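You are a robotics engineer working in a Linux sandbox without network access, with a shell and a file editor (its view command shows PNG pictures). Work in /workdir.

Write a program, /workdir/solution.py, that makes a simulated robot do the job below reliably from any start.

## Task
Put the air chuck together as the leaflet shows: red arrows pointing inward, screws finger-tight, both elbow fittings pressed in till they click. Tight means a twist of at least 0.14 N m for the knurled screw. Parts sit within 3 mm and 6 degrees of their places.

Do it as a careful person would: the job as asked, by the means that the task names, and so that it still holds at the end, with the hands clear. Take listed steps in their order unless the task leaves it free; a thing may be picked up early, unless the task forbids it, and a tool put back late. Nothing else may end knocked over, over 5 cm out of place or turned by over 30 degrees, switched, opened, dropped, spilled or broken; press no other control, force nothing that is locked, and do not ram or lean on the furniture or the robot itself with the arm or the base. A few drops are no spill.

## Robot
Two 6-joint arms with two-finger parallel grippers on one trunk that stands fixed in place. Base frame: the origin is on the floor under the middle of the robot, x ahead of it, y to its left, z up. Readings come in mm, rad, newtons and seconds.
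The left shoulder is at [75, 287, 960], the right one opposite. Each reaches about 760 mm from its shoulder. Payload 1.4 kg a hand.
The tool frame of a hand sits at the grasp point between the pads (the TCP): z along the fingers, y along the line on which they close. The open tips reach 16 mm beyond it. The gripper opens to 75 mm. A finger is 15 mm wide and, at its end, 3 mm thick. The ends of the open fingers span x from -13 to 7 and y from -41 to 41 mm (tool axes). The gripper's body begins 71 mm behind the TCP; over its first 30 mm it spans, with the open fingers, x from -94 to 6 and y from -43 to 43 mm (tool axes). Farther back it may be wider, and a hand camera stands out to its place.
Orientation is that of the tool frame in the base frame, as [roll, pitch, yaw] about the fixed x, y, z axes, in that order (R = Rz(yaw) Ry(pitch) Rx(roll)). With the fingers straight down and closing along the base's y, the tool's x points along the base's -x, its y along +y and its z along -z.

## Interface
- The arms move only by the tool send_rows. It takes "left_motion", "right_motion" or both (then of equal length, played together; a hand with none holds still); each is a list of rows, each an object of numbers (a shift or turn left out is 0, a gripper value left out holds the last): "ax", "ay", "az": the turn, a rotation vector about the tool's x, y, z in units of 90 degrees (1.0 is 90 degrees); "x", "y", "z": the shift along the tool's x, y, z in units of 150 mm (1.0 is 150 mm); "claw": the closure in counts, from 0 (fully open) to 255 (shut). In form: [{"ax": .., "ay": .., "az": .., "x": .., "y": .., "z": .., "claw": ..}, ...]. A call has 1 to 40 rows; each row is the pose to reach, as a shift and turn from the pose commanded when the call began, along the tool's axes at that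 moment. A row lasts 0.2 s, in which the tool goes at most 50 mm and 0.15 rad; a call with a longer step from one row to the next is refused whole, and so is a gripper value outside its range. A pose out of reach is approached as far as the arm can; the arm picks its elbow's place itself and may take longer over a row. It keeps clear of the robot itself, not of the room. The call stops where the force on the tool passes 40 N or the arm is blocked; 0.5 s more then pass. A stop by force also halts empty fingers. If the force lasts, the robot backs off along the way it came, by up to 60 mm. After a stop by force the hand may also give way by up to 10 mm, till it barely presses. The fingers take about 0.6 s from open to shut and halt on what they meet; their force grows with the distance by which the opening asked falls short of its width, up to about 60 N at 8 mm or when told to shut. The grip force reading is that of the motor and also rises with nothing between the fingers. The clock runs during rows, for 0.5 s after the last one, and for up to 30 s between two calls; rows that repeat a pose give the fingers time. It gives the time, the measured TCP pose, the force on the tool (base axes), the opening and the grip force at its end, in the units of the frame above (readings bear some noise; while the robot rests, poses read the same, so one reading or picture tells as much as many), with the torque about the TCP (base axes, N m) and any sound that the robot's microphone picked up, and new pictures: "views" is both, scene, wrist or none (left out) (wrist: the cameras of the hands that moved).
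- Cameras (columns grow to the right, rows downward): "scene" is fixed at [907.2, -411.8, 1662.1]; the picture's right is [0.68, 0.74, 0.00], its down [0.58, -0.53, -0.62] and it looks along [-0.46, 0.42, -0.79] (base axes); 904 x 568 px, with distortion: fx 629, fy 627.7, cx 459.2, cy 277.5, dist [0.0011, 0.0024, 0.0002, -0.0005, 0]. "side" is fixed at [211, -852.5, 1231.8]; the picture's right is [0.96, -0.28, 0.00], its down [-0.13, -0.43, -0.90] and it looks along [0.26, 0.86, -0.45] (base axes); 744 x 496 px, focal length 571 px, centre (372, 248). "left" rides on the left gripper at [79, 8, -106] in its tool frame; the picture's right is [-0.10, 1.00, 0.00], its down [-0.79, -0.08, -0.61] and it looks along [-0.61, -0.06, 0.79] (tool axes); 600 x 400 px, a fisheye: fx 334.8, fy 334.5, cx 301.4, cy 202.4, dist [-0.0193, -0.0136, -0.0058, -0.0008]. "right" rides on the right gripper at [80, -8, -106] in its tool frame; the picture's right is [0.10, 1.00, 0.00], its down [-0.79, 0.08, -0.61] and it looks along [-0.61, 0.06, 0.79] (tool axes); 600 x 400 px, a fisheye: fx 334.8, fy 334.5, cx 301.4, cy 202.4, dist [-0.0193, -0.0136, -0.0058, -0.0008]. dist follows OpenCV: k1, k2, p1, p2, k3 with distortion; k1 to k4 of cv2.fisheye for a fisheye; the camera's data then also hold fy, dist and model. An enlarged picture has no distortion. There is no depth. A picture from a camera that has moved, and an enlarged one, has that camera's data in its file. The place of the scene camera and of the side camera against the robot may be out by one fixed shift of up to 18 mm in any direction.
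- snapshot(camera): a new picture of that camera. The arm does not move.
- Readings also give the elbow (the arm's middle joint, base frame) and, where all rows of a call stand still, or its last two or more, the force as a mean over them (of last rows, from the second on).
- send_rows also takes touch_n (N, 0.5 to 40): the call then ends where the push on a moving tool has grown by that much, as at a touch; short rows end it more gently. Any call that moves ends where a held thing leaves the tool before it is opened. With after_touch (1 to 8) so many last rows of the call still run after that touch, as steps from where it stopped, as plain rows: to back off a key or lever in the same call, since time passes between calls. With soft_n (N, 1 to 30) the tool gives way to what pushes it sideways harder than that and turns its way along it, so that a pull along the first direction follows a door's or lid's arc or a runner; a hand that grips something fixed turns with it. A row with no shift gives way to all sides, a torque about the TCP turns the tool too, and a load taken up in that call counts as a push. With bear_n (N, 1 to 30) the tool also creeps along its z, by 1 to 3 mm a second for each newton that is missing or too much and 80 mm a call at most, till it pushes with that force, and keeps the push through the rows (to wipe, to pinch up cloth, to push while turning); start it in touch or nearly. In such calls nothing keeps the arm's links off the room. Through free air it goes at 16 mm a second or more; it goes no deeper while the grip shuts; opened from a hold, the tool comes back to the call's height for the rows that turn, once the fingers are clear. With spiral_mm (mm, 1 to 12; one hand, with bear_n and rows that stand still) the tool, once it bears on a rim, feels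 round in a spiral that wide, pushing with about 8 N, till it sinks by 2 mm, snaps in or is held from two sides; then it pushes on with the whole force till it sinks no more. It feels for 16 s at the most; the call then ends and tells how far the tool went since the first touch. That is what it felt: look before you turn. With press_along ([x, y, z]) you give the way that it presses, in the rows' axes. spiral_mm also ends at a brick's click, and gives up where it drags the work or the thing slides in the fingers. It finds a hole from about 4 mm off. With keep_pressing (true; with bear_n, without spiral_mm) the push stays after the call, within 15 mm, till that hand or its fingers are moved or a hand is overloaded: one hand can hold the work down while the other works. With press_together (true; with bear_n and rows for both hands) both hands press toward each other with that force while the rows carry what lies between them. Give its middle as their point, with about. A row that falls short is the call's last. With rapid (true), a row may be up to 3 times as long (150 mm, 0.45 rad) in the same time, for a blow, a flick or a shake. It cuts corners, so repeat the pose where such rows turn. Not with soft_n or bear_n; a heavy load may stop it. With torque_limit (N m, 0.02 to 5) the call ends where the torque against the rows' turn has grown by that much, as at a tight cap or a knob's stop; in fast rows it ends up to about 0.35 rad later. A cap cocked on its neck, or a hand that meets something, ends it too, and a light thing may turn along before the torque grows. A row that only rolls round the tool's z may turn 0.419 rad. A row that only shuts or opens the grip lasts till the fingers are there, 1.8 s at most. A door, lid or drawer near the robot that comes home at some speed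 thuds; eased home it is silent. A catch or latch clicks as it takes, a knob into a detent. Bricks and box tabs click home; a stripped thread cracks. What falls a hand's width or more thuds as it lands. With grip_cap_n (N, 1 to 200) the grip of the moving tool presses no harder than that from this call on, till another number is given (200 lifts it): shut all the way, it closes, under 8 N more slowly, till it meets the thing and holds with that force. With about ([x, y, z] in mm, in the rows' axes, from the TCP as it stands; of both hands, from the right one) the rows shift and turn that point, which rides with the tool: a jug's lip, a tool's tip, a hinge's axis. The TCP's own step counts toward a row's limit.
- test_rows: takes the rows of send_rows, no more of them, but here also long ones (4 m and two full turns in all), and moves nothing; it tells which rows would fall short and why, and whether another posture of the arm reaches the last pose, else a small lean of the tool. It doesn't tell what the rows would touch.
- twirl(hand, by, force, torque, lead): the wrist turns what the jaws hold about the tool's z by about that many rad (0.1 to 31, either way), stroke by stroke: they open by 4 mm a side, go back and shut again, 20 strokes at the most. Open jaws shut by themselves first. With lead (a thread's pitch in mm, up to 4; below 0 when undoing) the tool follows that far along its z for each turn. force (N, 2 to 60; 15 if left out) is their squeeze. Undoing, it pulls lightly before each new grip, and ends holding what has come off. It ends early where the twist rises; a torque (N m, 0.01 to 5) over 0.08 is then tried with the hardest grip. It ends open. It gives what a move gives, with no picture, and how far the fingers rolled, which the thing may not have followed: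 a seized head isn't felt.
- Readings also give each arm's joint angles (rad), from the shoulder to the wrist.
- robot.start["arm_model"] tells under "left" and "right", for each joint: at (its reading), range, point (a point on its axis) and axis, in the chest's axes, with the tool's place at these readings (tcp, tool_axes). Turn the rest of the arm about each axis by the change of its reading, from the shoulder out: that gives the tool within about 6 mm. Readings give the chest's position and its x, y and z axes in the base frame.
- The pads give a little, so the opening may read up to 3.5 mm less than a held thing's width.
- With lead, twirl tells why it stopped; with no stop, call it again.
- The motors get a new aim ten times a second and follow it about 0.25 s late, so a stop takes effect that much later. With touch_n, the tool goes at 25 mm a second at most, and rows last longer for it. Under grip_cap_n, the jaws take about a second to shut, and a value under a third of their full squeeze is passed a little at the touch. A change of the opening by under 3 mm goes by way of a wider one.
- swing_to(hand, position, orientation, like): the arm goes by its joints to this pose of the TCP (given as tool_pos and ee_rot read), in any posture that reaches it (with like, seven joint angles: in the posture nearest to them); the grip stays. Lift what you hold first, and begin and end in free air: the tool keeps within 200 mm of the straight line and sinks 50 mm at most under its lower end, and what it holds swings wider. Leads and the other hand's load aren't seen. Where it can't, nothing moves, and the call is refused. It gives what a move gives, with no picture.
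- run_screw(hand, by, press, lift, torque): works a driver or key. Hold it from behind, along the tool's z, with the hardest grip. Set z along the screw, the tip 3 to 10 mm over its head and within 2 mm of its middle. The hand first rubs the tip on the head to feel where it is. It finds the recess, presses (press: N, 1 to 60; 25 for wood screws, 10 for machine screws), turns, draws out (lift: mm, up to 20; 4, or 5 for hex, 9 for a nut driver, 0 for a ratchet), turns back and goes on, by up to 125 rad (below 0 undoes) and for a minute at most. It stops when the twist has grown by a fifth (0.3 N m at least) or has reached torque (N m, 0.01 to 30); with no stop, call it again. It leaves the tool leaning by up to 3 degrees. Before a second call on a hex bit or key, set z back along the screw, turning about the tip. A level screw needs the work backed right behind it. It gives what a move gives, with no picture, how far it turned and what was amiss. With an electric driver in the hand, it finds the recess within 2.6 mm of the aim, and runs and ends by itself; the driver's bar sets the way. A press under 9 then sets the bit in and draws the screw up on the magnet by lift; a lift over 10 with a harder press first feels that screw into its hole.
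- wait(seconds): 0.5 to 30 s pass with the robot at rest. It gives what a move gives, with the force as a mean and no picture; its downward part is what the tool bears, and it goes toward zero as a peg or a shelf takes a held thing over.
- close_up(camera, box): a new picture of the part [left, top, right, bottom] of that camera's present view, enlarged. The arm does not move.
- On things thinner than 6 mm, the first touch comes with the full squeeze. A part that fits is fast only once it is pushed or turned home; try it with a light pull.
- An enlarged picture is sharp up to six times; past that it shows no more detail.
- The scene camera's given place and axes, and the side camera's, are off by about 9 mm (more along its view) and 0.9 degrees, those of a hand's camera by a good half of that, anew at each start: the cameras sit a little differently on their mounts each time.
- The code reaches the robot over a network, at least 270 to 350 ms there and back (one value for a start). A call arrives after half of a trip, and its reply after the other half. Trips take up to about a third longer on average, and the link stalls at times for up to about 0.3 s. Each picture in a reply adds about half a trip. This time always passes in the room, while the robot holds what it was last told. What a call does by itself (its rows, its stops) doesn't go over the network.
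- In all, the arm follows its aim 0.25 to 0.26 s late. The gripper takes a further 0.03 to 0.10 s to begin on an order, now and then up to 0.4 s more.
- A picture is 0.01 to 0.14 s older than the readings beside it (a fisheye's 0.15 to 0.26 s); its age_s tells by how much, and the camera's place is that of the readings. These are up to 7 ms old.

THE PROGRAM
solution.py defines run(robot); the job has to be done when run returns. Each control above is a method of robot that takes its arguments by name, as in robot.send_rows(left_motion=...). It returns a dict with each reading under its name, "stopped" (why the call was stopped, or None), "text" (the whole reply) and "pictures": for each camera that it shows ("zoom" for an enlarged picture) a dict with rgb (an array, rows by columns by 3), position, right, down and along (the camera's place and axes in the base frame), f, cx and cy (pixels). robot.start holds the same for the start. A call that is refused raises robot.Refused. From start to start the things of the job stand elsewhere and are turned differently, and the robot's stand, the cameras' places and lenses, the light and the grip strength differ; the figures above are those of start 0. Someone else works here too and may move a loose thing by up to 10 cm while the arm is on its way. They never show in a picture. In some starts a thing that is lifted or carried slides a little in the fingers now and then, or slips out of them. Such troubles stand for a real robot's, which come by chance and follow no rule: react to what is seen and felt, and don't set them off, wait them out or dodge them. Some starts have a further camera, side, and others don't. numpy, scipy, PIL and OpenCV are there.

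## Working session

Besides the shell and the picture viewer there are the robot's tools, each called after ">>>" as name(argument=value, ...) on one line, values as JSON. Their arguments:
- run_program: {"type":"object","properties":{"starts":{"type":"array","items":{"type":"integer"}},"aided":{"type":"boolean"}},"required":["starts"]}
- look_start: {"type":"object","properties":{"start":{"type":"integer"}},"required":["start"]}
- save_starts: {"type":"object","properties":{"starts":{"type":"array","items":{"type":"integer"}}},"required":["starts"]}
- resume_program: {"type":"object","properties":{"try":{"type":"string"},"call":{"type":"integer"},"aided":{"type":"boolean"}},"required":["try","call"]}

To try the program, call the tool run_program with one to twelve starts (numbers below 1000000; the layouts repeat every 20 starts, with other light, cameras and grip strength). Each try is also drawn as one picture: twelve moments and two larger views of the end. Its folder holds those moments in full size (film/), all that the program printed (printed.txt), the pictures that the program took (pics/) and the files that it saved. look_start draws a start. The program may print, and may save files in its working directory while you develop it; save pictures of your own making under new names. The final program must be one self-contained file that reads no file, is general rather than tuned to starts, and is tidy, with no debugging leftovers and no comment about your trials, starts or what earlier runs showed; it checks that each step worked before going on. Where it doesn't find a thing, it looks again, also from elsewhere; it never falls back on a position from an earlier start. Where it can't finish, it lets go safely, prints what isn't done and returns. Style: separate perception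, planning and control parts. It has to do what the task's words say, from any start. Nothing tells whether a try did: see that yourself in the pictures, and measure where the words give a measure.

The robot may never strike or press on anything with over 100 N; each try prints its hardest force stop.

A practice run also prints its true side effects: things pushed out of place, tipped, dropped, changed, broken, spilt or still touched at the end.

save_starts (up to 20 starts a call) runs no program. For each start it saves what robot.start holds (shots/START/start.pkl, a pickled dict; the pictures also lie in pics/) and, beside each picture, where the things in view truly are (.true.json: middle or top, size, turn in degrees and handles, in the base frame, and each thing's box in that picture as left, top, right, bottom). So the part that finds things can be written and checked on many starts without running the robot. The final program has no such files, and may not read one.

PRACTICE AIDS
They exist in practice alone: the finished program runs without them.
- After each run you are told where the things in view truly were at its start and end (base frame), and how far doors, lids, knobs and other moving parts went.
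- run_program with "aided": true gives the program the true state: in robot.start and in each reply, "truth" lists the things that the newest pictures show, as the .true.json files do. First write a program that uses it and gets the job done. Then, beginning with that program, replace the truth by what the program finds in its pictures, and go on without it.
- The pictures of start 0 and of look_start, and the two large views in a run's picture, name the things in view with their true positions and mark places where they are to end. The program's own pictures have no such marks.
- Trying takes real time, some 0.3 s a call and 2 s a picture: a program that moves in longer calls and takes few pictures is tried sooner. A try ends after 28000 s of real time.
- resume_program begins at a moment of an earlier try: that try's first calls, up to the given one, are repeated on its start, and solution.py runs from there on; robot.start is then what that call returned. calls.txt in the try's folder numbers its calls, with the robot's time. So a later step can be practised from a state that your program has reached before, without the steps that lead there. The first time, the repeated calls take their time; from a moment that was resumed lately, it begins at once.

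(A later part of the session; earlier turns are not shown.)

```bash
cd /workdir; cat src/c_track.py
```

```text
# ======================================================================================
# Perception: fitting a shape's edges to a picture
# ======================================================================================


class View:
    """A picture without distortion, the pose of its camera, and what may hide things in it."""

    def __init__(self, picture, camera, blockers=()):
        self.rgb = np.ascontiguousarray(picture['rgb'])
        self.f = float(picture['f'])
        self.centre = np.array([picture['cx'], picture['cy']], float) - 0.5
        self.size = np.array(self.rgb.shape[1::-1])
        self.camera = camera
        self.blockers = list(blockers)
        self.kept = {}

    def project(self, P):
        X = apply(inv(self.camera), P)
        return X[..., :2] / np.maximum(X[..., 2:], 1.0) * self.f + self.centre

    def ray(self, uv):
        xy = (np.asarray(uv, float) - self.centre) / self.f
        return np.concatenate([xy, np.ones_like(xy[..., :1])], -1) @ self.camera[:3, :3].T

    def on_level(self, uv, z):
        d = self.ray(uv)
        return self.camera[:3, 3] + d * (z - self.camera[2, 3]) / d[..., 2:]

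    def contains(self, uv, margin=3):
        return np.all((uv > margin) & (uv < self.size - 1 - margin), axis=-1)

    def scale(self, point):
        """Pixels per mm at a point."""
        return self.f / norm(self.camera[:3, 3] - point)

    def slopes(self, cue, blur):
        """Gradients of a colour cue along columns and along rows."""
        if (cue, blur) not in self.kept:
            soft = cv2.GaussianBlur(cue(self.rgb.astype(np.float32)), (0, 0), blur)
            self.kept[cue, blur] = [np.atleast_3d(cv2.Sobel(soft, cv2.CV_32F, *o) / 8) for o in ((1, 0), (0, 1))]
        return self.kept[cue, blur]

    def edge_maps(self, cue, slack):
        """For eight directions: how much of an edge there is within slack pixels."""
        if (cue, slack, 'maps') not in self.kept:
            gx, gy = self.slopes(cue, 1.4 if slack > 1 else 0.7)
            maps = []
            for k in range(8):
                c, s = np.float32(np.cos(k * np.pi / 8)), np.float32(np.sin(k * np.pi / 8))
                a, b = np.sum((gx * c + gy * s) ** 2, axis=2), np.sum((gy * c - gx * s) ** 2, axis=2)
                m = a / (a + (4 if slack > 1 else 12)) * np.exp(-b / (0.3 * a + 0.05))
                m = cv2.GaussianBlur(cv2.dilate(m, np.ones((2 * slack + 1,) * 2)), (0, 0), 0.8 * slack + 0.6)
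                maps.append(np.pad((m - 0.7 * cv2.blur(m, (8 * slack + 19,) * 2))[1:-1, 1:-1], 1))
            self.kept[cue, slack, 'maps'] = np.array(maps)
        return self.kept[cue, slack, 'maps']


def sample(image, uv):
    uv = np.asarray(uv, np.float32)
    return np.atleast_3d(cv2.remap(image, uv[..., 0], uv[..., 1], cv2.INTER_LINEAR, borderMode=cv2.BORDER_REPLICATE))


def blocked(shape, start, way):
    """Which rays run into the shape's solid."""
    hit, live, gone = np.zeros(len(start), bool), np.arange(len(start)), np.full(len(start), 0.6)
    for _ in range(14):
        ahead = gone[live, None] + np.array([0, 0.4, 0.9, 1.5]) * (1 + gone[live, None] / 15)
        d = shape.distance(*np.moveaxis(start[live, None] + way[live, None] * ahead[..., None], -1, 0))
        hit[live] = d.min(1) < -0.25
        gone[live] = ahead[:, -1] + np.maximum(d[:, -1], 0.6 + gone[live] / 20)
        live = live[~hit[live] & (gone[live] < 170)]
        if not len(live):
            break
    return hit


def unhidden(eye, P, solids):
    """Which points can be seen from the eye; solids are (shape, pose) pairs."""
    seen = np.ones(len(P), bool)
    for shape, T in solids:
        index = np.flatnonzero(seen)
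        start = apply(inv(T), P[index])
        way = apply(inv(T), eye) - start
        way /= np.linalg.norm(way, axis=1, keepdims=True)
        along = -np.einsum('ij,ij->i', start - shape.middle, way)
        closest = start - shape.middle + way * np.maximum(along, 0)[:, None]
        near = np.linalg.norm(closest, axis=1) < shape.radius
        if near.any():
            seen[index[near][blocked(shape, start[near], way[near])]] = False
    return seen


def in_sight(view, P, solids):
    seen = view.contains(view.project(P))
    seen[seen] = unhidden(view.camera[:3, 3], P[seen], solids)
    return seen


def visible_edges(view, shape, T, others=()):
    P, D, W = shape.edges(apply(inv(T), view.camera[:3, 3]))
    seen = in_sight(view, apply(T, P), [(shape, T), *view.blockers, *others])
    return P[seen], D[seen], W[seen]


def project_edges(view, T, P, D):
    """Pixels and picture normals of edge points, and how a twist of T moves them along those."""
    M = inv(view.camera) @ T
    X, tangent = apply(M, P), D @ M[:3, :3].T
    depth = np.maximum(X[:, 2:], 1.0)
    xy = X[:, :2] / depth
    t = tangent[:, :2] - xy * tangent[:, 2:]
    n = np.c_[-t[:, 1], t[:, 0]] / np.maximum(np.linalg.norm(t, axis=1, keepdims=True), 1e-6)
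    g = (np.c_[n, -np.sum(n * xy, 1)] * view.f / depth) @ M[:3, :3]
    return xy * view.f + view.centre, n, np.c_[g, np.cross(P, g)]


def edge_peaks(view, cue, uv, n, reach, blur):
    """Along each normal: the offsets of gradient peaks and their weights, from 0 to 1."""
    offsets = np.arange(-reach - 1, reach + 1.01, 0.5)
    t = np.c_[-n[:, 1], n[:, 0]]
    gx, gy = view.slopes(cue, blur)
    across = along = 0
    for side in (-1.5, 0, 1.5):
        at = (uv + t * side)[:, None] + n[:, None] * offsets[:, None]
        a, b = sample(gx, at), sample(gy, at)
        across = across + a * n[:, None, :1] + b * n[:, None, 1:]
        along = along + a * t[:, None, :1] + b * t[:, None, 1:]
    if across.shape[2] == 1:
        across = np.maximum(across, 0)
    s, c = np.linalg.norm(across, axis=2) / 5.2, np.linalg.norm(along, axis=2) / 5.2
    left, mid, right = s[:, :-2], s[:, 1:-1], s[:, 2:]
    peak = (mid > left) & (mid >= right)
    fine = 0.25 * (left - right) / np.minimum(left - 2 * mid + right, -1e-6)
    strength = mid ** 2 / (mid ** 2 + (1.6 / blur) ** 2)
    straight = np.exp(-(c[:, 1:-1] / (mid + 0.3)) ** 2 / 0.3)
    return offsets[1:-1] + np.where(peak, fine, 0), np.where(peak, strength * straight, 0)


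def match(offsets, weights, moved, width):
    """Mean offset of the peaks near each edge point, and how sure that is."""
    d = offsets - moved[:, None]
    w = weights * np.exp(-0.5 * (d / width) ** 2)
    total = w.sum(1)
    return (w * d).sum(1) / np.maximum(total, 1e-9), total / (total + 0.25)


class Fit:
    """A fitted pose, its information matrix, and the share of the visible edges that were found."""

    def __init__(self, T, info, share, count):
        self.T, self.info, self.share, self.count = T, info, share, count


def fit_shape(views, shape, T0, prior, reach=2.5, others=(), start=None):
    """Refines the pose T0 (prior: its information matrix); edges may lie reach mm off."""
    views = views if isinstance(views, list) else [views]
    T = (T0 if start is None else start).copy()
    scales = [v.scale(apply(T, shape.middle)) for v in views]
    info, share, count = np.zeros((6, 6)), 0.0, 0
    widths = np.geomspace(reach / 2, shape.rough, int(np.ceil(np.log(reach / 2 / shape.rough) / np.log(1.7))) + 1)
    for stage, width_mm in enumerate(widths):
        if stage in (0, 2):
            edges = [visible_edges(v, shape, T, others) for v in views]
        terms = []
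        for view, scale, (P, D, W) in zip(views, scales, edges):
            if len(P) < 6:
                continue
            width = max(width_mm * scale, 0.7)
            uv, n, J = project_edges(view, T, P, D)
            blur = 0.7 if width < 3 else 1.4
            terms.append((J, W, width, *edge_peaks(view, shape.cue, uv, n, int(2.5 * width + 2), blur)))
        if not terms:
            break
        d, off = np.zeros(6), untwist(inv(T0) @ T)
        for _ in range(6):
            info, pull, found = np.zeros((6, 6)), np.zeros(6), []
            for J, W, width, offsets, weights in terms:
                error, sure = match(offsets, weights, J @ d, width)
                w = W * sure / (1.0 + 0.5 * width) ** 2
                info += J.T @ (J * w[:, None])
                pull += J.T @ (w * error)
                found.append(sure)
            d += np.linalg.solve(info + prior, pull - prior @ (off + d))
        T = T @ twist(d)
        found = np.concatenate(found)
        share, count = float(found.mean() / 0.75), len(found)
    return Fit(T, info, share, count)


def score_places(view, shape, T, shifts, step, others=()):
    """How well the picture's edges agree with the shape at each shift of the pose T."""
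    P, D, _ = visible_edges(view, shape, T, others)
    if len(P) < 6:
        return np.zeros(len(shifts))
    P, D = (a[np.linspace(0, len(a) - 1, min(len(a), 160)).astype(int)] for a in (P, D))
    n = project_edges(view, T, P, D)[1]
    bins = np.round(np.arctan2(n[:, 1], n[:, 0]) / np.pi * 8).astype(int) % 8
    uv = np.clip(np.round(view.project(apply(T, P) + shifts[:, None])), 0, view.size - 1).astype(int)
    maps = view.edge_maps(shape.cue, int(step * view.scale(apply(T, shape.middle)) * 0.3))
    return maps[bins, uv[..., 1], uv[..., 0]].mean(1)


def level_grid(xs, ys):
    return np.stack([*np.meshgrid(xs, ys), np.zeros((len(ys), len(xs)))], -1).reshape(-1, 3)


def distinct(scored, gap, keep, turn=7):
    """The best poses among (score, pose) pairs that differ by more than gap mm or turn degrees."""
    best = []
    for _, T in sorted(scored, key=lambda pair: -pair[0]):
        if all(norm(T[:3, 3] - B[:3, 3]) > gap or norm(rotvec(T @ inv(B))) > turn * DEG for B in best):
            best.append(T)
            if len(best) == keep:
                break
    return best


def search_shape(view, shape, T0, span, yaws=(0,), step=2.0, others=(), keep=3, level=True):
    """The best poses among turns of T0 by yaws and shifts by up to span mm, level or else across the view."""
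    side = np.arange(-span, span + step / 2, step)
    shifts, scored = level_grid(side, side) @ (np.eye(3) if level else view.camera[:3, :3].T), []
    for yaw in yaws:
        T = turned(T0, UP * yaw * DEG, apply(T0, shape.middle))
        score = score_places(view, shape, T, shifts, step, others)
        scored += [(score[i], shifted(T, shifts[i])) for i in np.argsort(-score)[:12]]
    return distinct(scored, 1.5 * step, keep)
```

```bash
cd /workdir; cat src/d_shapes.py
```

```text
# ======================================================================================
# Perception: the parts as the leaflet draws them
# ======================================================================================


def shades(rgb):
    return np.sqrt(rgb + 4) * 16


def greenness(rgb):
    r, g, b = np.moveaxis(rgb, -1, 0)
    return np.clip((g - np.maximum(r, b)) / (g + 12) * 500, 0, 90)[..., None]


def filled_greenness(rgb):
    """Greenness with the gaps between a spring's coils closed."""
    disc = cv2.getStructuringElement(cv2.MORPH_ELLIPSE, (21, 21))
    return cv2.morphologyEx(cv2.blur(greenness(rgb), (3, 3)), cv2.MORPH_CLOSE, disc)[..., None]


def redness(rgb):
    r, g, b = np.moveaxis(rgb, -1, 0)
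    return np.clip(((r - 1.6 * g) / (r + 12) + np.minimum(b - 0.8 * g, 0) / (r + 12) * 2) * 300, 0, 90)[..., None]


def is_green(rgb):
    return greenness(rgb)[..., 0] > 30


def is_red(rgb):
    return redness(rgb)[..., 0] > 20


def is_yellow(rgb):
    return (rgb[..., 1] > 1.35 * rgb[..., 2] + 4) & (rgb[..., 0] > 0.9 * rgb[..., 1])


def is_dark(rgb):
    return rgb.max(-1) < 0.75 * np.median(rgb.max(-1))


def is_grey(rgb):
    return rgb.min(-1) > 0.75 * rgb.max(-1) - 3


def is_white(rgb):
    return is_grey(rgb) & (rgb.min(-1) > 0.95 * np.median(rgb.max(-1)))


class Shape:
    """Edges that show in a picture, true to within rough mm, and the solid that hides what lies behind it."""

    cue = staticmethod(shades)
    rough = 0.12

    def __init__(self, middle, radius):
        self.middle, self.radius = np.array(middle, float), radius
        self.curves = []

    def add(self, P, D, weight=1.0, thick=0.0):
        """Points and directions of an edge; with thick, of the core of a round rod, whose two flanks show."""
        self.curves.append((P, np.broadcast_to(D, P.shape), np.full(len(P), weight), thick))

    def circle(self, r, z, at=(0, 0), n=16, keep=None, T=np.eye(4), **options):
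        a = (np.arange(n) + 0.5) * 2 * np.pi / n
        P = np.c_[at[0] + r * np.cos(a), at[1] + r * np.sin(a), np.full(n, z)]
        kept = slice(None) if keep is None else keep(P[:, 0], P[:, 1])
        self.add(apply(T, P[kept]), np.c_[-np.sin(a), np.cos(a), np.zeros(n)][kept] @ T[:3, :3].T, **options)

    def line(self, a, b, n=6, weight=1.0, thick=0.0):
        a, b = np.array(a, float), np.array(b, float)
        self.add(np.linspace(a, b, n + 2)[1:-1], unit(b - a), weight, thick)

    def outline(self, corners, gap=2.0, weight=1.0):
        corners = np.array(corners, float)
        for a, b in zip(corners, np.roll(corners, -1, axis=0)):
            self.line(a, b, max(int(norm(b - a) / gap + 0.37), 1), weight)

    def column(self, r, low, high, at=(0, 0), n=4):
        self.line((*at, low), (*at, high), n, thick=r)

    def distance(self, x, y, z):
        """About how far points lie outside of the solid."""
        return np.full(np.shape(x), 99.0)

    def edges(self, eye):
        edges = []
        for P, D, W, thick in self.curves:
            if not thick:
                edges.append((P, D, W))
                continue
            way = eye - P
            way -= D * np.sum(way * D, 1, keepdims=True)
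            far = np.maximum(np.linalg.norm(way, axis=1, keepdims=True), thick)
            toward, aside = way * (thick / far) ** 2, np.cross(D, way) * thick / far * np.sqrt(1 - (thick / far) ** 2)
            edges += [(P + toward + aside, D, W), (P + toward - aside, D, W)]
        return [np.concatenate(e) for e in zip(*edges)]


def brick(side, z, low, high, chamfer=0.0):
    """Distance from an upright prism; side is the distance from its wall."""
    end = np.maximum(z - high, low - z)
    return np.maximum(np.maximum(side, end), (side + end + chamfer) * 0.707)


def well(side, z, top, chamfer, bottom=-999.0):
    """Depth inside an upright hole with a chamfered mouth."""
    return np.minimum(np.maximum(-side, (z - top + chamfer - side) * 0.707), z - bottom)


def oblong(x, y, half_x, half_y):
    a, b = np.abs(x) - half_x, np.abs(y) - half_y
    return np.maximum(np.maximum(a, b), (a + b) * 0.707)


def rectangle(x0, x1, y0, y1, z):
    return np.array([[x0, y0, z], [x1, y0, z], [x1, y1, z], [x0, y1, z]], float)


def facing(P, D, inward, eye):
    """Edge directions turned so that the solid lies on the side to which their picture normal points."""
    return D * np.sign(np.sum(np.cross(D, eye - P) * inward, 1))[:, None]


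class Body(Shape):
    """The fixed chuck body. Origin: the middle of its top face; x points away from the manifold."""

    SCREW_HOLES = [(x, y) for x in (42.43, -42.43) for y in (42.43, -42.43)]
    POCKETS = [28 * np.array([np.cos(a * DEG), np.sin(a * DEG)]) for a in (0, 120, 240)]
    PORTS = [(-106.0, 25.0), (-106.0, -25.0)]
    FLOOR, NOTCH, STEP, MANIFOLD, PLATE, BENCH = -44.2, -12.0, -6.0, -30.0, -52.0, -64.0

    def __init__(self):
        super().__init__((-20, 0, -25), 165)
        for r, z in ((49.9, -1), (50.9, 0)):
            self.circle(r, z, n=90, keep=lambda x, y: np.abs(x) > 10)
        for r, z in ((69.5, 0), (70.5, -1), (75.4, -6.1), (76, -6.7)):
            self.circle(r, z, n=110)
        self.column(76, self.PLATE, -7, n=10)
        for at in self.SCREW_HOLES:
            self.circle(5.8, 0, at)
            self.circle(5, -0.8, at)
        for at in self.POCKETS:
            self.circle(9.25, self.FLOOR, at, 20)
            self.circle(8.25, self.FLOOR - 1, at, 20)
        for at in self.PORTS:
            self.circle(5, self.MANIFOLD, at)
            self.circle(4.25, self.MANIFOLD - 0.75, at)
        for a in (1, -1):
            self.column(3, 0, 6.8, (64 * a, 0))
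            self.circle(1.8, 8, (64 * a, 0), 8)
            for z in (0, self.NOTCH):
                self.line((-8.25, 68 * a, z), (8.25, 68 * a, z))
            for x in (8.25, -8.25):
                for z in (0, self.NOTCH):
                    self.line((x, 52 * a, z), (x, 68 * a, z))
                for y in (49.2, 68):
                    self.line((x, y * a, -1), (x, y * a, self.NOTCH), 4)
            self.line((-126, 45 * a, -30.1), (-80, 45 * a, -30.1), 14)
            self.line((-126, 103.6 * a, -51.7), (90, 103.6 * a, -51.7), 30, 0.3)
        for x in (-130, -76.4):
            self.line((x, -41, -30.1), (x, 41, -30.1), 20)
        for x in (-134.6, 98.3):
            self.line((x, -95, -51.7), (x, 95, -51.7), 30, 0.3)

    def distance(self, x, y, z):
        r, ax, ay = np.hypot(x, y), np.abs(x), np.abs(y)
        d = np.minimum(brick(r - 70.5, z, -70, 0, 1), brick(r - 76, z, -70, -6.1, 0.6))
        d = np.maximum(d, well(r - 49.9, z, 0, 1, self.FLOOR))
        d = np.maximum(d, well(np.maximum(ax - 8.25, ay - 68), z, 0, 0, self.NOTCH))
        d = np.maximum(d, well(np.hypot(ax - 42.43, ay - 42.43) - 5, z, 0, 0.8, -12))
        pocket = np.minimum(np.hypot(x - 28, y), np.hypot(x + 14, ay - 24.25)) - 8.25
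        d = np.maximum(d, np.minimum(well(pocket, z, self.FLOOR, 1, -49), self.FLOOR + 1 - z))
        manifold = np.maximum(brick(oblong(x + 103.2, y, 26, 44.2), z, -70, self.MANIFOLD),
                              well(np.hypot(x + 106, ay - 25) - 4.25, z, self.MANIFOLD, 0.75, -45))
        plate = np.maximum(brick(oblong(x + 18, y, 116, 103), z, -70, self.PLATE), 60 - r)
        return np.minimum.reduce([d, manifold, plate, brick(np.hypot(ax - 64, y) - 3, z, -5, 8, 1.2)])


class Spring(Shape):
    """Origin: the middle of its foot. Only its outline is used, in the green cue."""

    cue = staticmethod(filled_greenness)
    rough = 0.5

    def __init__(self):
        super().__init__((0, 0, 10), 13)
        self.column(7.55, 2, 18, n=14)
        for z in (1.8, 18.2):
            self.circle(6.45, z, n=32, thick=1.2)

    def edges(self, eye):
        P, D, W = super().edges(eye)
        outline = (D[:, 2] > 0.5) | ((np.hypot(P[:, 0], P[:, 1]) > 6.45) & (np.abs(P[:, 2] - 10) > 8.2))
        return P[outline], facing(P, D, self.middle - P, eye)[outline], W[outline]

    def distance(self, x, y, z):
        return brick(np.hypot(x, y) - 7.6, z, 0.6, 19.4, 1)


class Piston(Shape):
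    """Origin: the middle of its underside."""

    def __init__(self):
        super().__init__((0, 0, 8), 51)
        for r, z, n in ((49.5, 1.4, 90), (49.5, 5.2, 90), (48.7, 6, 90), (23, 6, 44), (23, 16.2, 44), (22.2, 17, 44),
                        (14.7, 17, 28), (13.9, 16.2, 28)):
            self.circle(r, z, n=n)
        self.column(23, 6, 16)

    def distance(self, x, y, z):
        r = np.hypot(x, y)
        return np.maximum(np.minimum(brick(r - 49.5, z, 0.5, 6, 0.8), brick(r - 23, z, 0.5, 17, 0.8)),
                          well(r - 13.9, z, 17, 0.8))


class Slide(Shape):
    """Origin: the middle of its underside; the arrow points along -x."""

    def __init__(self):
        super().__init__((0, 0, 6), 28)
        self.outline(rectangle(-26, 26, -8, 8, 12))
        self.outline(rectangle(-21, 26, -8, 8, 0))
        self.outline([(-21.7, 0, 12.5), (-2.1, 4.9, 12.5), (-2.1, -4.9, 12.5)], 1.2)
        self.line((-26, -8, 4.2), (-26, 8, 4.2), 7)
        for y in (8, -8):
            self.line((26, y, 0), (26, y, 12), 5)
            self.line((-26, y, 4.2), (-26, y, 12), 4)
            self.line((-21, y, 0), (-26, y, 4.2), 3)

    def distance(self, x, y, z):
        return np.maximum(brick(oblong(x, y, 26, 8), z, 0, 12), (-21 - x) * 0.643 - z * 0.766)


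class Ring(Shape):
    """Origin: the middle of its underside."""

    cue = staticmethod(redness)

    def __init__(self):
        super().__init__((0, 0, 3), 77)
        for r in (76.5, 71.7):
            for z in (0, 6):
                self.circle(r, z, n=120)

    def edges(self, eye):
        P, D, W = super().edges(eye)
        way, out = eye - P, P[:, :2] * np.sign(np.hypot(P[:, 0], P[:, 1]) - 74)[:, None]
        outline = np.sum(way[:, :2] * out, 1) * way[:, 2] * (P[:, 2] - 3) < 0
        return P[outline], facing(P, D, np.c_[-out / 74, 1 - P[:, 2] / 3], eye)[outline], W[outline]

    def distance(self, x, y, z):
        return brick(np.abs(np.hypot(x, y) - 74.1) - 2.4, z, 0, 6)


class Cover(Shape):
    """Origin: the middle of its underside; the dowel holes lie on x."""

    def __init__(self):
        super().__init__((0, 0, 5), 76)
        for r, z, n in ((75, 0.8, 110), (75, 9, 110), (74, 10, 110), (22.8, 10, 40), (22, 9.2, 40), (22, 0.6, 40)):
            self.circle(r, z, n=n)
        for wider, z in ((0.8, 10), (0, 9.2)):
            for at in Body.SCREW_HOLES:
                self.circle(5.5 + wider, z, at)
            for x in (64, -64):
                self.circle(3.25 + wider, z, (x, 0), 12)
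        for yaw in (0, 90, 180, 270):
            for e, z in ((0.8, 10), (0, 9.2), (0, 5)):
                self.outline(apply(flat(0, 0, 0, yaw), rectangle(29.75 - e, 54.25 + e, -6.25 - e, 6.25 + e, z)), 2.5)

    def distance(self, x, y, z):
        r, ax, ay = np.hypot(x, y), np.abs(x), np.abs(y)
        holes = np.minimum.reduce([r - 22, np.hypot(ax - 42.43, ay - 42.43) - 5.5, np.hypot(ax - 64, y) - 3.25])
        pockets = np.maximum(np.abs(np.maximum(ax, ay) - 42) - 12.25, np.minimum(ax, ay) - 6.25)
        return np.maximum.reduce([brick(r - 75, z, 0, 10, 1), well(holes, z, 10, 0.8), well(pockets, z, 10, 0.8, 5)])


class Screw(Shape):
    """Origin: the middle of its tip."""

    SHANK, TOP = 17.0, 30.0

    def __init__(self):
        super().__init__((0, 0, 20), 21)
        self.circle(9.7, self.TOP, n=40)
        self.circle(9.7, self.SHANK + 0.3, n=40)
        self.column(9.75, self.SHANK + 1, self.TOP - 1, n=10)
        self.column(4.8, 1, self.SHANK, n=12)
        self.circle(4.3, 0.3, n=16, weight=0.3)

    def distance(self, x, y, z):
        r = np.hypot(x, y)
        return np.minimum(brick(r - 9.7, z, self.SHANK + 0.3, self.TOP), brick(r - 4.7, z, 0.3, 20, 0.6))


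class Block(Shape):
    """Origin: the middle of its underside; the ridge runs along x."""

    def __init__(self):
        super().__init__((0, 0, 11.5), 18)
        self.outline(rectangle(-11.9, 11.9, -6, 6, 0.2), 1.5)
        self.outline(rectangle(-11.9, 11.9, -3.1, 3.1, 22.9), 1.5)
        for y in (1, -1):
            self.line((-11.9, 6 * y, 18.8), (11.9, 6 * y, 18.8), 14)
            for x in (11.9, -11.9):
                self.line((x, 6 * y, 1), (x, 6 * y, 18.8), 10)
                self.line((x, 6 * y, 18.8), (x, 3.1 * y, 22.9), 3)

    def distance(self, x, y, z):
        return np.maximum(brick(oblong(x, y, 11.9, 6), z, 0.2, 22.9), (np.abs(y) - 6) * 0.816 + (z - 18.8) * 0.577)


class Elbow(Shape):
    """Origin: the middle of the shoulder over its stem; the blue collar points along -x."""

    STEM = 11.0

    def __init__(self):
        super().__init__((-3, 0, 10), 23)
        for r, z in ((7, 0.3), (7, 22), (5, 24)):
            self.circle(r, z, n=24)
        self.column(7, 1, 22, n=14)
        self.column(4, 1 - self.STEM, 0, n=8)
        self.line((-7, 0, 16), (-16, 0, 16), 7, thick=6)
        for r, out in ((5.9, 15.7), (5.2, 16.2), (5.1, 18.5), (3.3, 18.5)):
            self.circle(r, out, n=18, T=pose((0, 0, 16), rot([0, -np.pi / 2, 0])))

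    def distance(self, x, y, z):
        r, around = np.hypot(x, y), np.hypot(y, z - 16)
        return np.minimum.reduce([brick(r - 7, z - 24, -40, 0, 2).clip(0.3 - z), brick(r - 4, z, -self.STEM, 5),
                                  brick(around - 6, -x, 0, 15.9), brick(around - 5.1, -x, 0, 18.5)])


class Group(Shape):
    """Several shapes, each with its pose, as one."""

    def __init__(self, members):
        super().__init__(members[0][0].middle, members[0][0].radius)
        self.members = members

    def edges(self, eye):
        parts = [(T, *shape.edges(apply(inv(T), eye))) for shape, T in self.members]
        return [np.concatenate(e) for e in zip(*[(apply(T, P), D @ T[:3, :3].T, W) for T, P, D, W in parts])]

    def distance(self, x, y, z):
        P = np.stack([x, y, z], -1)
        return np.min([shape.distance(*np.moveaxis(apply(inv(T), P), -1, 0)) for shape, T in self.members], axis=0)


class Gripper(Shape):
    """A gripper at some opening, in its tool frame: a solid a little too big, and points on its hull."""

    def __init__(self, width):
        super().__init__((-20, 0, -50), 135)
        self.width = width

    @staticmethod
    def back_edge(z):
        return np.interp(-z, [-16, 22, 36, 44], [-5, -41, -65, -94])

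    @staticmethod
    def thickness(z):
        return np.interp(-z, [-16, 10, 57], [3.0, 8.5, 27])

    def distance(self, x, y, z):
        out = np.abs(y) - self.width / 2
        finger = np.maximum.reduce([z - 16, -110 - z, x - 7, (self.back_edge(z) - x) * 0.7, -out, out - self.thickness(z)])
        return np.minimum(finger, brick(oblong(x + 44, y, 50, 50), z, -170, -68)) - 1.5

    def hull(self, mount):
        P = []
        for z in np.r_[np.arange(16, -30, -2.5), np.arange(-30, -72, -7)]:
            for x in np.linspace(7, self.back_edge(z), 6):
                for out in (self.width / 2, self.width / 2 + self.thickness(z)):
                    P += [(x, out, z), (x, -out, z)]
        body = np.mgrid[-94:7:20, -46:47:23, -131:-70:30].reshape(3, -1).T
        camera = apply(mount, np.mgrid[-20:21:10, -18:19:18, -26:5:15].reshape(3, -1).T)
        stalk = np.linspace([10, 0, -120], mount[:3, 3] - 12 * mount[:3, 2], 8)
        return np.vstack([P, body, camera, stalk])


class Fingertips(Shape):
    """The outline of both fingers as their own camera sees it, in the tool frame."""

    LINES = [((7, 2.9, 15), (7, 6.1, -3), 14), ((7, 6.9, -10), (7, 19.6, -40), 16), ((7, 0, 16), (7, 2.4, 16), 4)]
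    BACK = [((5, 0, 16), (-3, 0, 16.45), 8), ((-10.2, 0.28, 12), (-22.5, 0.48, -2), 12),
            ((-24.5, 0.66, -5), (-40.7, 1.87, -22), 12)]

    def __init__(self, width):
        super().__init__((0, 0, 0), 0)
        for a, b, n in self.LINES + (self.BACK if width > 30 else []):
            for side in (1, -1):
                self.line(*((np.array([a, b]) + [0, width / 2, 0]) * [1, side, 1]), n)


class Slab(Shape):
    """Everything below z = 0, but for a lane of this half width along x."""

    def __init__(self, lane=-999.0):
        super().__init__((0, 0, 0), 3000)
        self.lane = lane

    def distance(self, x, y, z):
        return np.maximum(z, self.lane - np.abs(y))
```

```bash
cd /workdir; dev/L 015_start2 | head -70; echo ------; dev/L 015_start5 | head -50
```

```text
40 CHECKPOINT survey real 227
40 === SEAT 16
40 PLAN elbow right True tilt 16 hd -10 -0 [0. 0. 9.] 14 spare 5.5 5.5
42 look elbow share 0.80 154 moved [1.04 0.47 0.12] yaw -9.6
45 look elbow share 0.82 152 moved [0.12 0.71 -0.16] yaw -9.5
45 grasp off [-0.77 0.28 -0.37] [0.11 -0.03 -0.16]
46 gripped 12.7
50 register right share 0.84 453 corr [0.24 -0.76 -0.14] [-0.15 0.2 -0.09]
51 register left share 0.83 360 corr [1.59 0.07 3.21] [-0.22 -0.11 0.15]
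51 measure share 0.77 223 change [0.5 0.18 -0.17 -0.2 -0.12 -0.47]
52 approach off [3.24 2.2 ] turn [0.02 0.1 0.64] height 15.9
53 approach off [2.87 2.33] turn [0.29 -0.15 0.3 ] height 9.9
55 approach off [1.44 2.65] turn [0.44 -0.09 0.33] height 7.3
56 register right share 0.83 400 corr [-0.73 0.56 -0.23] [0.03 0.22 0.16]
57 register left share 0.83 322 corr [-0.17 -0.54 -0.12] [0.04 -0.01 0.03]
57 measure share 0.79 221 change [0.13 -0.12 -0.03 -0.2 -0. -0.16]
57 trim off [1.99 2.14]
58 trim off [-0.85 0.48]
59 trim off [4.12 3.98]
60 trim off [0.93 0.63]
62 landed [0.38 -0.73 -0.58] [-0.53 0.86 -0.47]
63 swayed [0.96 -1.23 -4.02] [-0.64 1.09 -1.26]
64 bedded [0.55 -0.6 0.09] [-0.72 1.17 -2.17]
66 click? 8 [-106.57 24.48 -26.53] [0.3, 0.3, 7.2] None
68 click? 14 [-108.09 24.12 -33.24] [2.0, 1.7, 13.5] None
70 click? 20 [-110.5 23.1 -36.1] [1.8, 1.2, 20.8] None
72 click? 27 [-113.29 23.21 -38.43] [-0.7, -0.8, 26.0] None
73 FAILURE the fitting does not click
74 Traceback (most recent call last):
During handling of the above exception, another exception occurred:
------
40 CHECKPOINT survey real 199
40 === SEAT 16
40 PLAN elbow right True tilt 20 hd 0 0 [0. 0. 9.] 14 spare 5.5 5.5
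42 look elbow share 0.81 153 moved [-0.22 1.4 -1.6 ] yaw 1.9
45 look elbow share 0.82 158 moved [1.24 1.76 0.01] yaw 1.9
45 grasp off [-0.56 0.19 0.03] [-0.03 -0.05 0.11]
46 gripped 12.6
50 register right share 0.81 487 corr [0.45 -1.85 -1.89] [-0.18 0.27 -0.15]
51 register left share 0.81 445 corr [2.13 1.67 5.63] [-0.34 -0.23 0.08]
51 measure share 0.76 231 change [-0.11 -0.09 -0.51 -0.56 0.56 -0.23]
52 approach off [0.48 0.73] turn [0.25 -0.23 -0.11] height 2.6
53 register right share 0.84 406 corr [-0.24 0.07 -0.14] [-0.1 0.03 -0.07]
54 register left share 0.80 322 corr [-0.12 0.16 0.14] [0.02 0.06 -0.14]
54 measure share 0.76 228 change [0.12 -0.02 -0.03 -0.18 -0.19 -0.01]
54 trim off [0.56 0.65]
55 trim off [-0.04 0.03]
56 landed [-0.08 -0.53 -0.3 ] [-0.67 0.21 0.03]
57 swayed [0.06 -0.11 -1.96] [-0.94 0.4 0.06]
58 swayed [-0.12 -0.06 -3.14] [-1.04 0.49 0.09]
59 bedded [0.22 -0.62 0.8 ] [-1.1 0.5 0.08]
61 click? 8 [-106.72 24.98 -26.61] [-0.8, -1.3, 7.6] None
63 click? 14 [-108.73 24.7 -32.87] [-2.3, -2.9, 12.9] None
65 click? 20 [-109.78 24.57 -34.27] [-1.3, -0.8, 19.7] None
67 click? 27 [-112.83 23.09 -37.66] [0.9, 1.2, 26.3] None
68 FAILURE the fitting does not click
69 Traceback (most recent call last):
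During handling of the above exception, another exception occurred:
```

```bash
cd /workdir; ls runs/015_start2 runs/015_start2/film | head -60; tail -15 runs/015_start2/calls.txt | cut -c1-250; grep -n SOUND runs/*/log.txt | head; cat runs/015_start2/printed.txt | head
```

```text
runs/015_start2:
calls.txt
cp_survey.pkl
film
film.png
log.txt
pics
printed.txt
s001.jpg
s002.jpg
s003.jpg
s004.jpg
s005.jpg
s006.jpg
s007.jpg
s008.jpg
solution.py
trace.pkl
views.pkl

runs/015_start2/film:
00_0s.png
01_14s.png
02_35s.png
03_47s.png
04_66s.png
05_80s.png
06_99s.png
07_112s.png
08_162s.png
09_182s.png
10_213s.png
11_227s.png
60 193.7 s send_rows
61 195.9 s send_rows
62 197.9 s send_rows
63 202.0 s send_rows
64 206.0 s send_rows
65 207.3 s send_rows
66 209.2 s send_rows
67 210.7 s send_rows
68 213.1 s send_rows
69 214.6 s send_rows
70 217.6 s send_rows
71 219.2 s send_rows
72 222.5 s send_rows
73 224.4 s send_rows
74 227.1 s send_rows
<run_path>.Failure: still holding
```

```bash
cd /workdir; dev/L 015_start4 "=== SEAT 8" | head -120
```

```text
99 === SEAT 8
99 PLAN screw right True tilt 44 hd 0 30 [0. 0. 22.] 20 spare 5.5 2.8
101 look screw share 0.88 84 moved [4.47 1.83 -1.08] yaw 0.0
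104 look screw share 0.83 92 moved [-2.1 1.22 1.73] yaw 0.0
104 grasp off [-2.56 0.78 -2.1 ] [0.04 -0.41 -0.04]
107 look screw share 0.90 85 moved [-1.48 1.98 0.48] yaw 0.0
107 grasp off [1.37 0.2 -0.22] [0.1 0.42 0.01]
108 gripped 18.3
113 register right share 0.92 311 corr [-0.09 -1.16 -1.12] [-0.21 0.02 0.21]
114 register left share 0.83 403 corr [0.69 -0.01 2.6 ] [-0.23 -0.14 0.17]
114 measure share 0.74 144 change [0.88 -0.03 -0.08 -0.09 -0.28 0. ]
115 approach off [2.51 -1.22] turn [-0.07 -0.15 -0.16] height 4.8
116 register right share 0.91 317 corr [-0.05 0.69 0.82] [0.17 -0.04 0.08]
117 register left share 0.84 427 corr [-0. 0.41 0.17] [0.02 -0.01 0.02]
117 measure share 0.78 144 change [0.21 0.06 -0.03 0.09 0.07 0. ]
117 trim off [2.55 -2.01]
118 trim off [0.06 -2.48]
119 trim off [0.27 2.05]
120 trim off [-0.28 0.2 ]
121 landed [0.62 1.57 -4.34] [-0.33 0.64 -0.27]
122 swayed [-0.05 -0.49 -10.86] [-0.3 0.94 -0.48]
123 bedded [-0.41 0.55 -1.12] [-0.24 1.25 -0.33]
127 strokes left 48 30 -80
132 wring [-0.01, -0.21, 0.08] [-7.6, 0.5, 2.3] err [-1.2 2.94 -3.55 5.48 12.37 -0.66]
132 stroke 0 width 19.1 19.1 torque -1.12 off [2.32 -0.01 0.55 -0.18 0.73 -0.13] dz -2.8
135 register left share 0.83 377 corr [-0.27 0.74 0.51] [-0.08 -0.03 -0.05]
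135 screw at 0.74912917135804 [-0.05 0.03 5.46]
138 wring [0.03, 0.0, 0.09] [-7.1, 1.1, 1.2] err [0.97 -8.44 25.39 -24.63 12.08 7.16]
138 stroke 1 width 19.1 19.1 torque 6.49 off [1.4 -0.13 2.24 -0.52 0.38 -0.02] dz -2.6
141 register left share 0.84 362 corr [-0.27 0.79 1.07] [-0.12 -0. 0.01]
141 screw at 0.813709064908252 [0.11 0.03 4.63]
143 register left share 0.72 562 corr [-0.2 1.28 0.54] [-0.07 0.04 0.1 ]
146 register right share 0.86 532 corr [-0.9 -0.43 -0.92] [-0.1 0. 0.11]
146 inspect share 0.79 179 [-0.13 -0.26 4.97 -0.2 0.05 0.22]
146 CHECKPOINT done8 real 660
146 === SEAT 11
146 PLAN screw right True tilt 20 hd 0 -0 [0. 0. 22.] 20 spare 5.5 4.2
148 look screw share 0.81 82 moved [2.67 1.47 -1.04] yaw -0.0
151 look screw share 0.88 82 moved [1.16 1.74 0.97] yaw -0.0
151 grasp off [1.39 1.02 0.64] [0.14 0.16 -0.03]
152 gripped 18.6
156 register right share 0.89 614 corr [0.57 -0.75 0.12] [0.22 0. -0.09]
157 register left share 0.86 379 corr [0.56 0.05 1.96] [-0.24 -0.1 0.15]
157 measure share 0.70 139 change [-0.92 0.59 1.13 1.13 1.32 -0.01]
158 approach off [0.71 -0.86] turn [0.05 -0.08 -0.07] height 3.9
159 register right share 0.90 512 corr [-0.46 0.06 -1.02] [-0.06 0.03 -0.02]
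160 register left share 0.86 431 corr [0.04 -0.05 -0.42] [0.1 -0.02 -0.02]
160 measure share 0.75 135 change [0.02 0.07 0.07 0.41 -0.02 0. ]
160 trim off [0.94 -1.12]
161 trim off [-0.07 -1.52]
162 trim off [0.01 1.6 ]
163 trim off [-0.69 0.96]
165 landed [-1.32 3.07 1.39] [0.15 0.18 0.29]
166 swayed [-0.78 -1.37 -8. ] [-0.28 0.76 0.48]
167 bedded [-0.98 0.37 -1.59] [-0.23 1.18 0.53]
171 strokes right 36 105 -50
176 wring [0.03, -0.03, 0.09] [-5.5, -5.5, 0.3] err [2.49 0.16 15.46 -17.76 -7.68 -8.95]
176 stroke 0 width 19.2 19.2 torque 3.17 off [2.49 0.34 2.57 -0.18 0.46 -0.35] dz 1.2
179 register right share 0.92 324 corr [-0.47 -1.25 -1.23] [0.03 -0.03 -0.13]
179 screw at 0.915764161672164 [-0.13 0.04 5.39]
181 register right share 0.88 548 corr [-3.68 -2.03 -4.78] [-0.23 0.58 -0.11]
184 register right share 0.90 903 corr [0.3 0.02 0.53] [-0.01 -0.08 -0.21]
184 inspect share 0.85 167 [0.12 0.05 5.2 0.76 -0.11 -0.45]
184 CHECKPOINT done11 real 810
```

View /workdir/runs/015_start2/film.png

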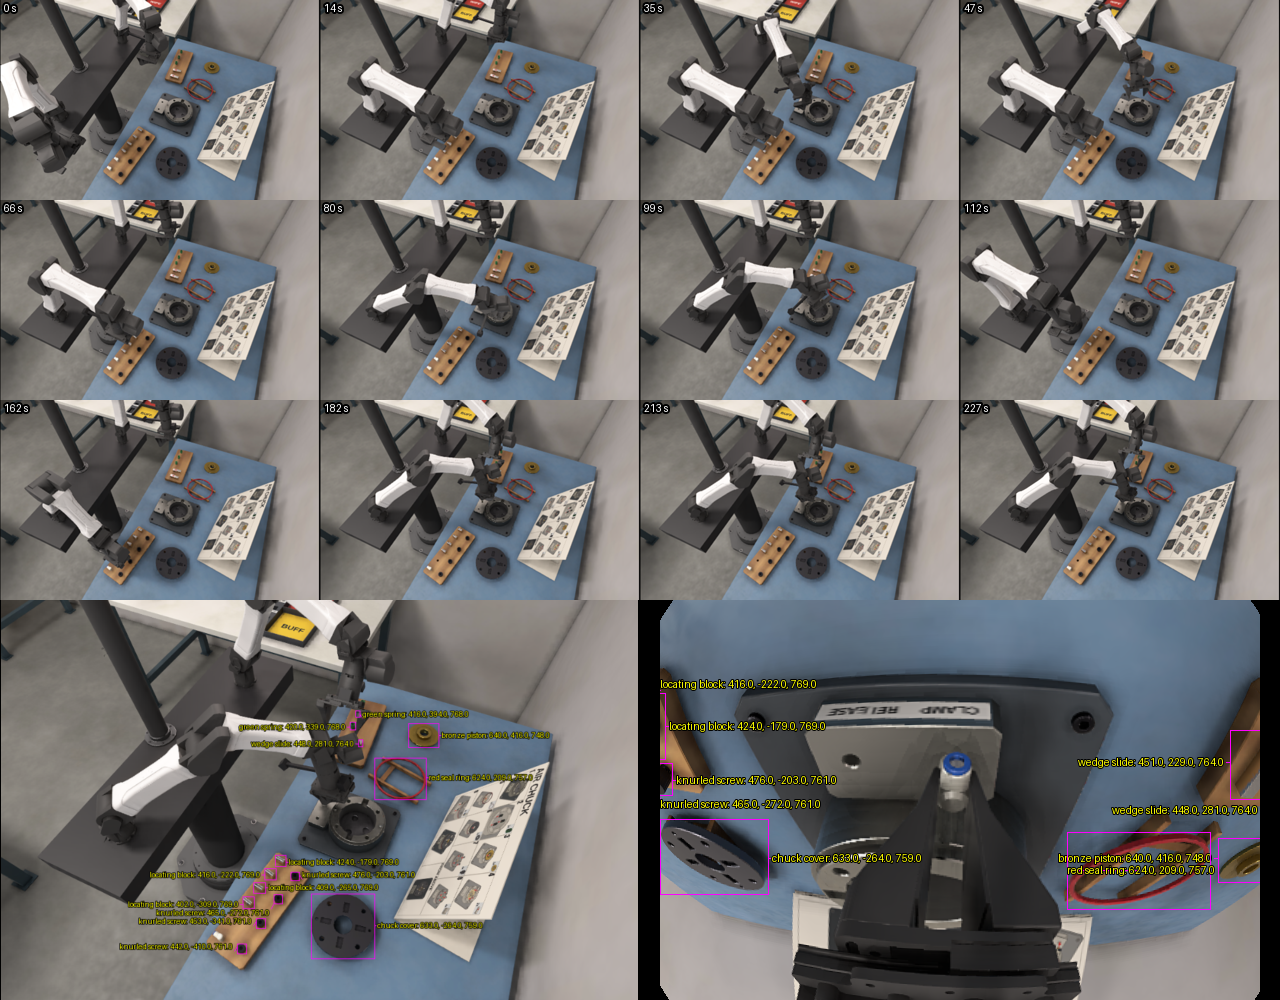

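```bash
cd /workdir; dev/L 015_start1 "=== SEAT 7" | head -40; ls runs/015_start2/pics | tail -5
```

```text
68 === SEAT 7
68 PLAN cover right True tilt 24 hd -1 -0 [0. -47.5 4.5] 55 spare 3.7 3.5
70 look cover share 0.86 806 moved [0.24 3.74 2.39] yaw -1.4
73 look cover share 0.89 594 moved [0.05 0.3 0.04] yaw -1.4
73 grasp off [-0.96 -1.8 0.33] [0.45 -0.13 0.19]
76 look cover share 0.90 575 moved [-0.01 -0.42 0.25] yaw -1.4
76 grasp off [-0.94 -0.55 -1.61] [-0.05 0.01 -0.04]
77 gripped 53.8
78 STOP t: 266.6
left_tool_pos: [528.2, 17.0, 870.9]
left_ee_rot: [-3.098, 0.391, 2.711]
left_force: [-0.5, 0.8, -0.4]
left_torque: [0.01, -0.02, -0.02]
left_grip_width: 75.2
left_finger_force: 0.1
left_joint angles: [0.534, 1.007, 0.0, 0.771, 0.97, 1.567, 0.096]
left_elbow: [269.1, 176.8, 1099.6]
right_tool_pos: [614.5, -292.4, 823.7]
right_ee_rot: [3.093, 0.475, 3.109]
right_force: [5.1, 0.0, -0.5]
right_torque: [0.0, 0.04, -0.01]
right_grip_width: 0.0
right_finger_force: 43.1
right_joint angles: [0.002, 0.963, 0.0, 1.058, 0.642, 1.538, 0.031]
right_elbow: [297.6, -301.3, 1112.2]
right joints allow a turn about the tool's z of: [2.094, -2.094]
chest position: [0.0, -0.2, 960.2]
chest axes: [[1.0, 
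78 FAILURE the right arm stopped short
79 Traceback (most recent call last):
During handling of the above exception, another exception occurred:
072_zoom.png
078_zoom.json
078_zoom.png
079_zoom.json
079_zoom.png
```

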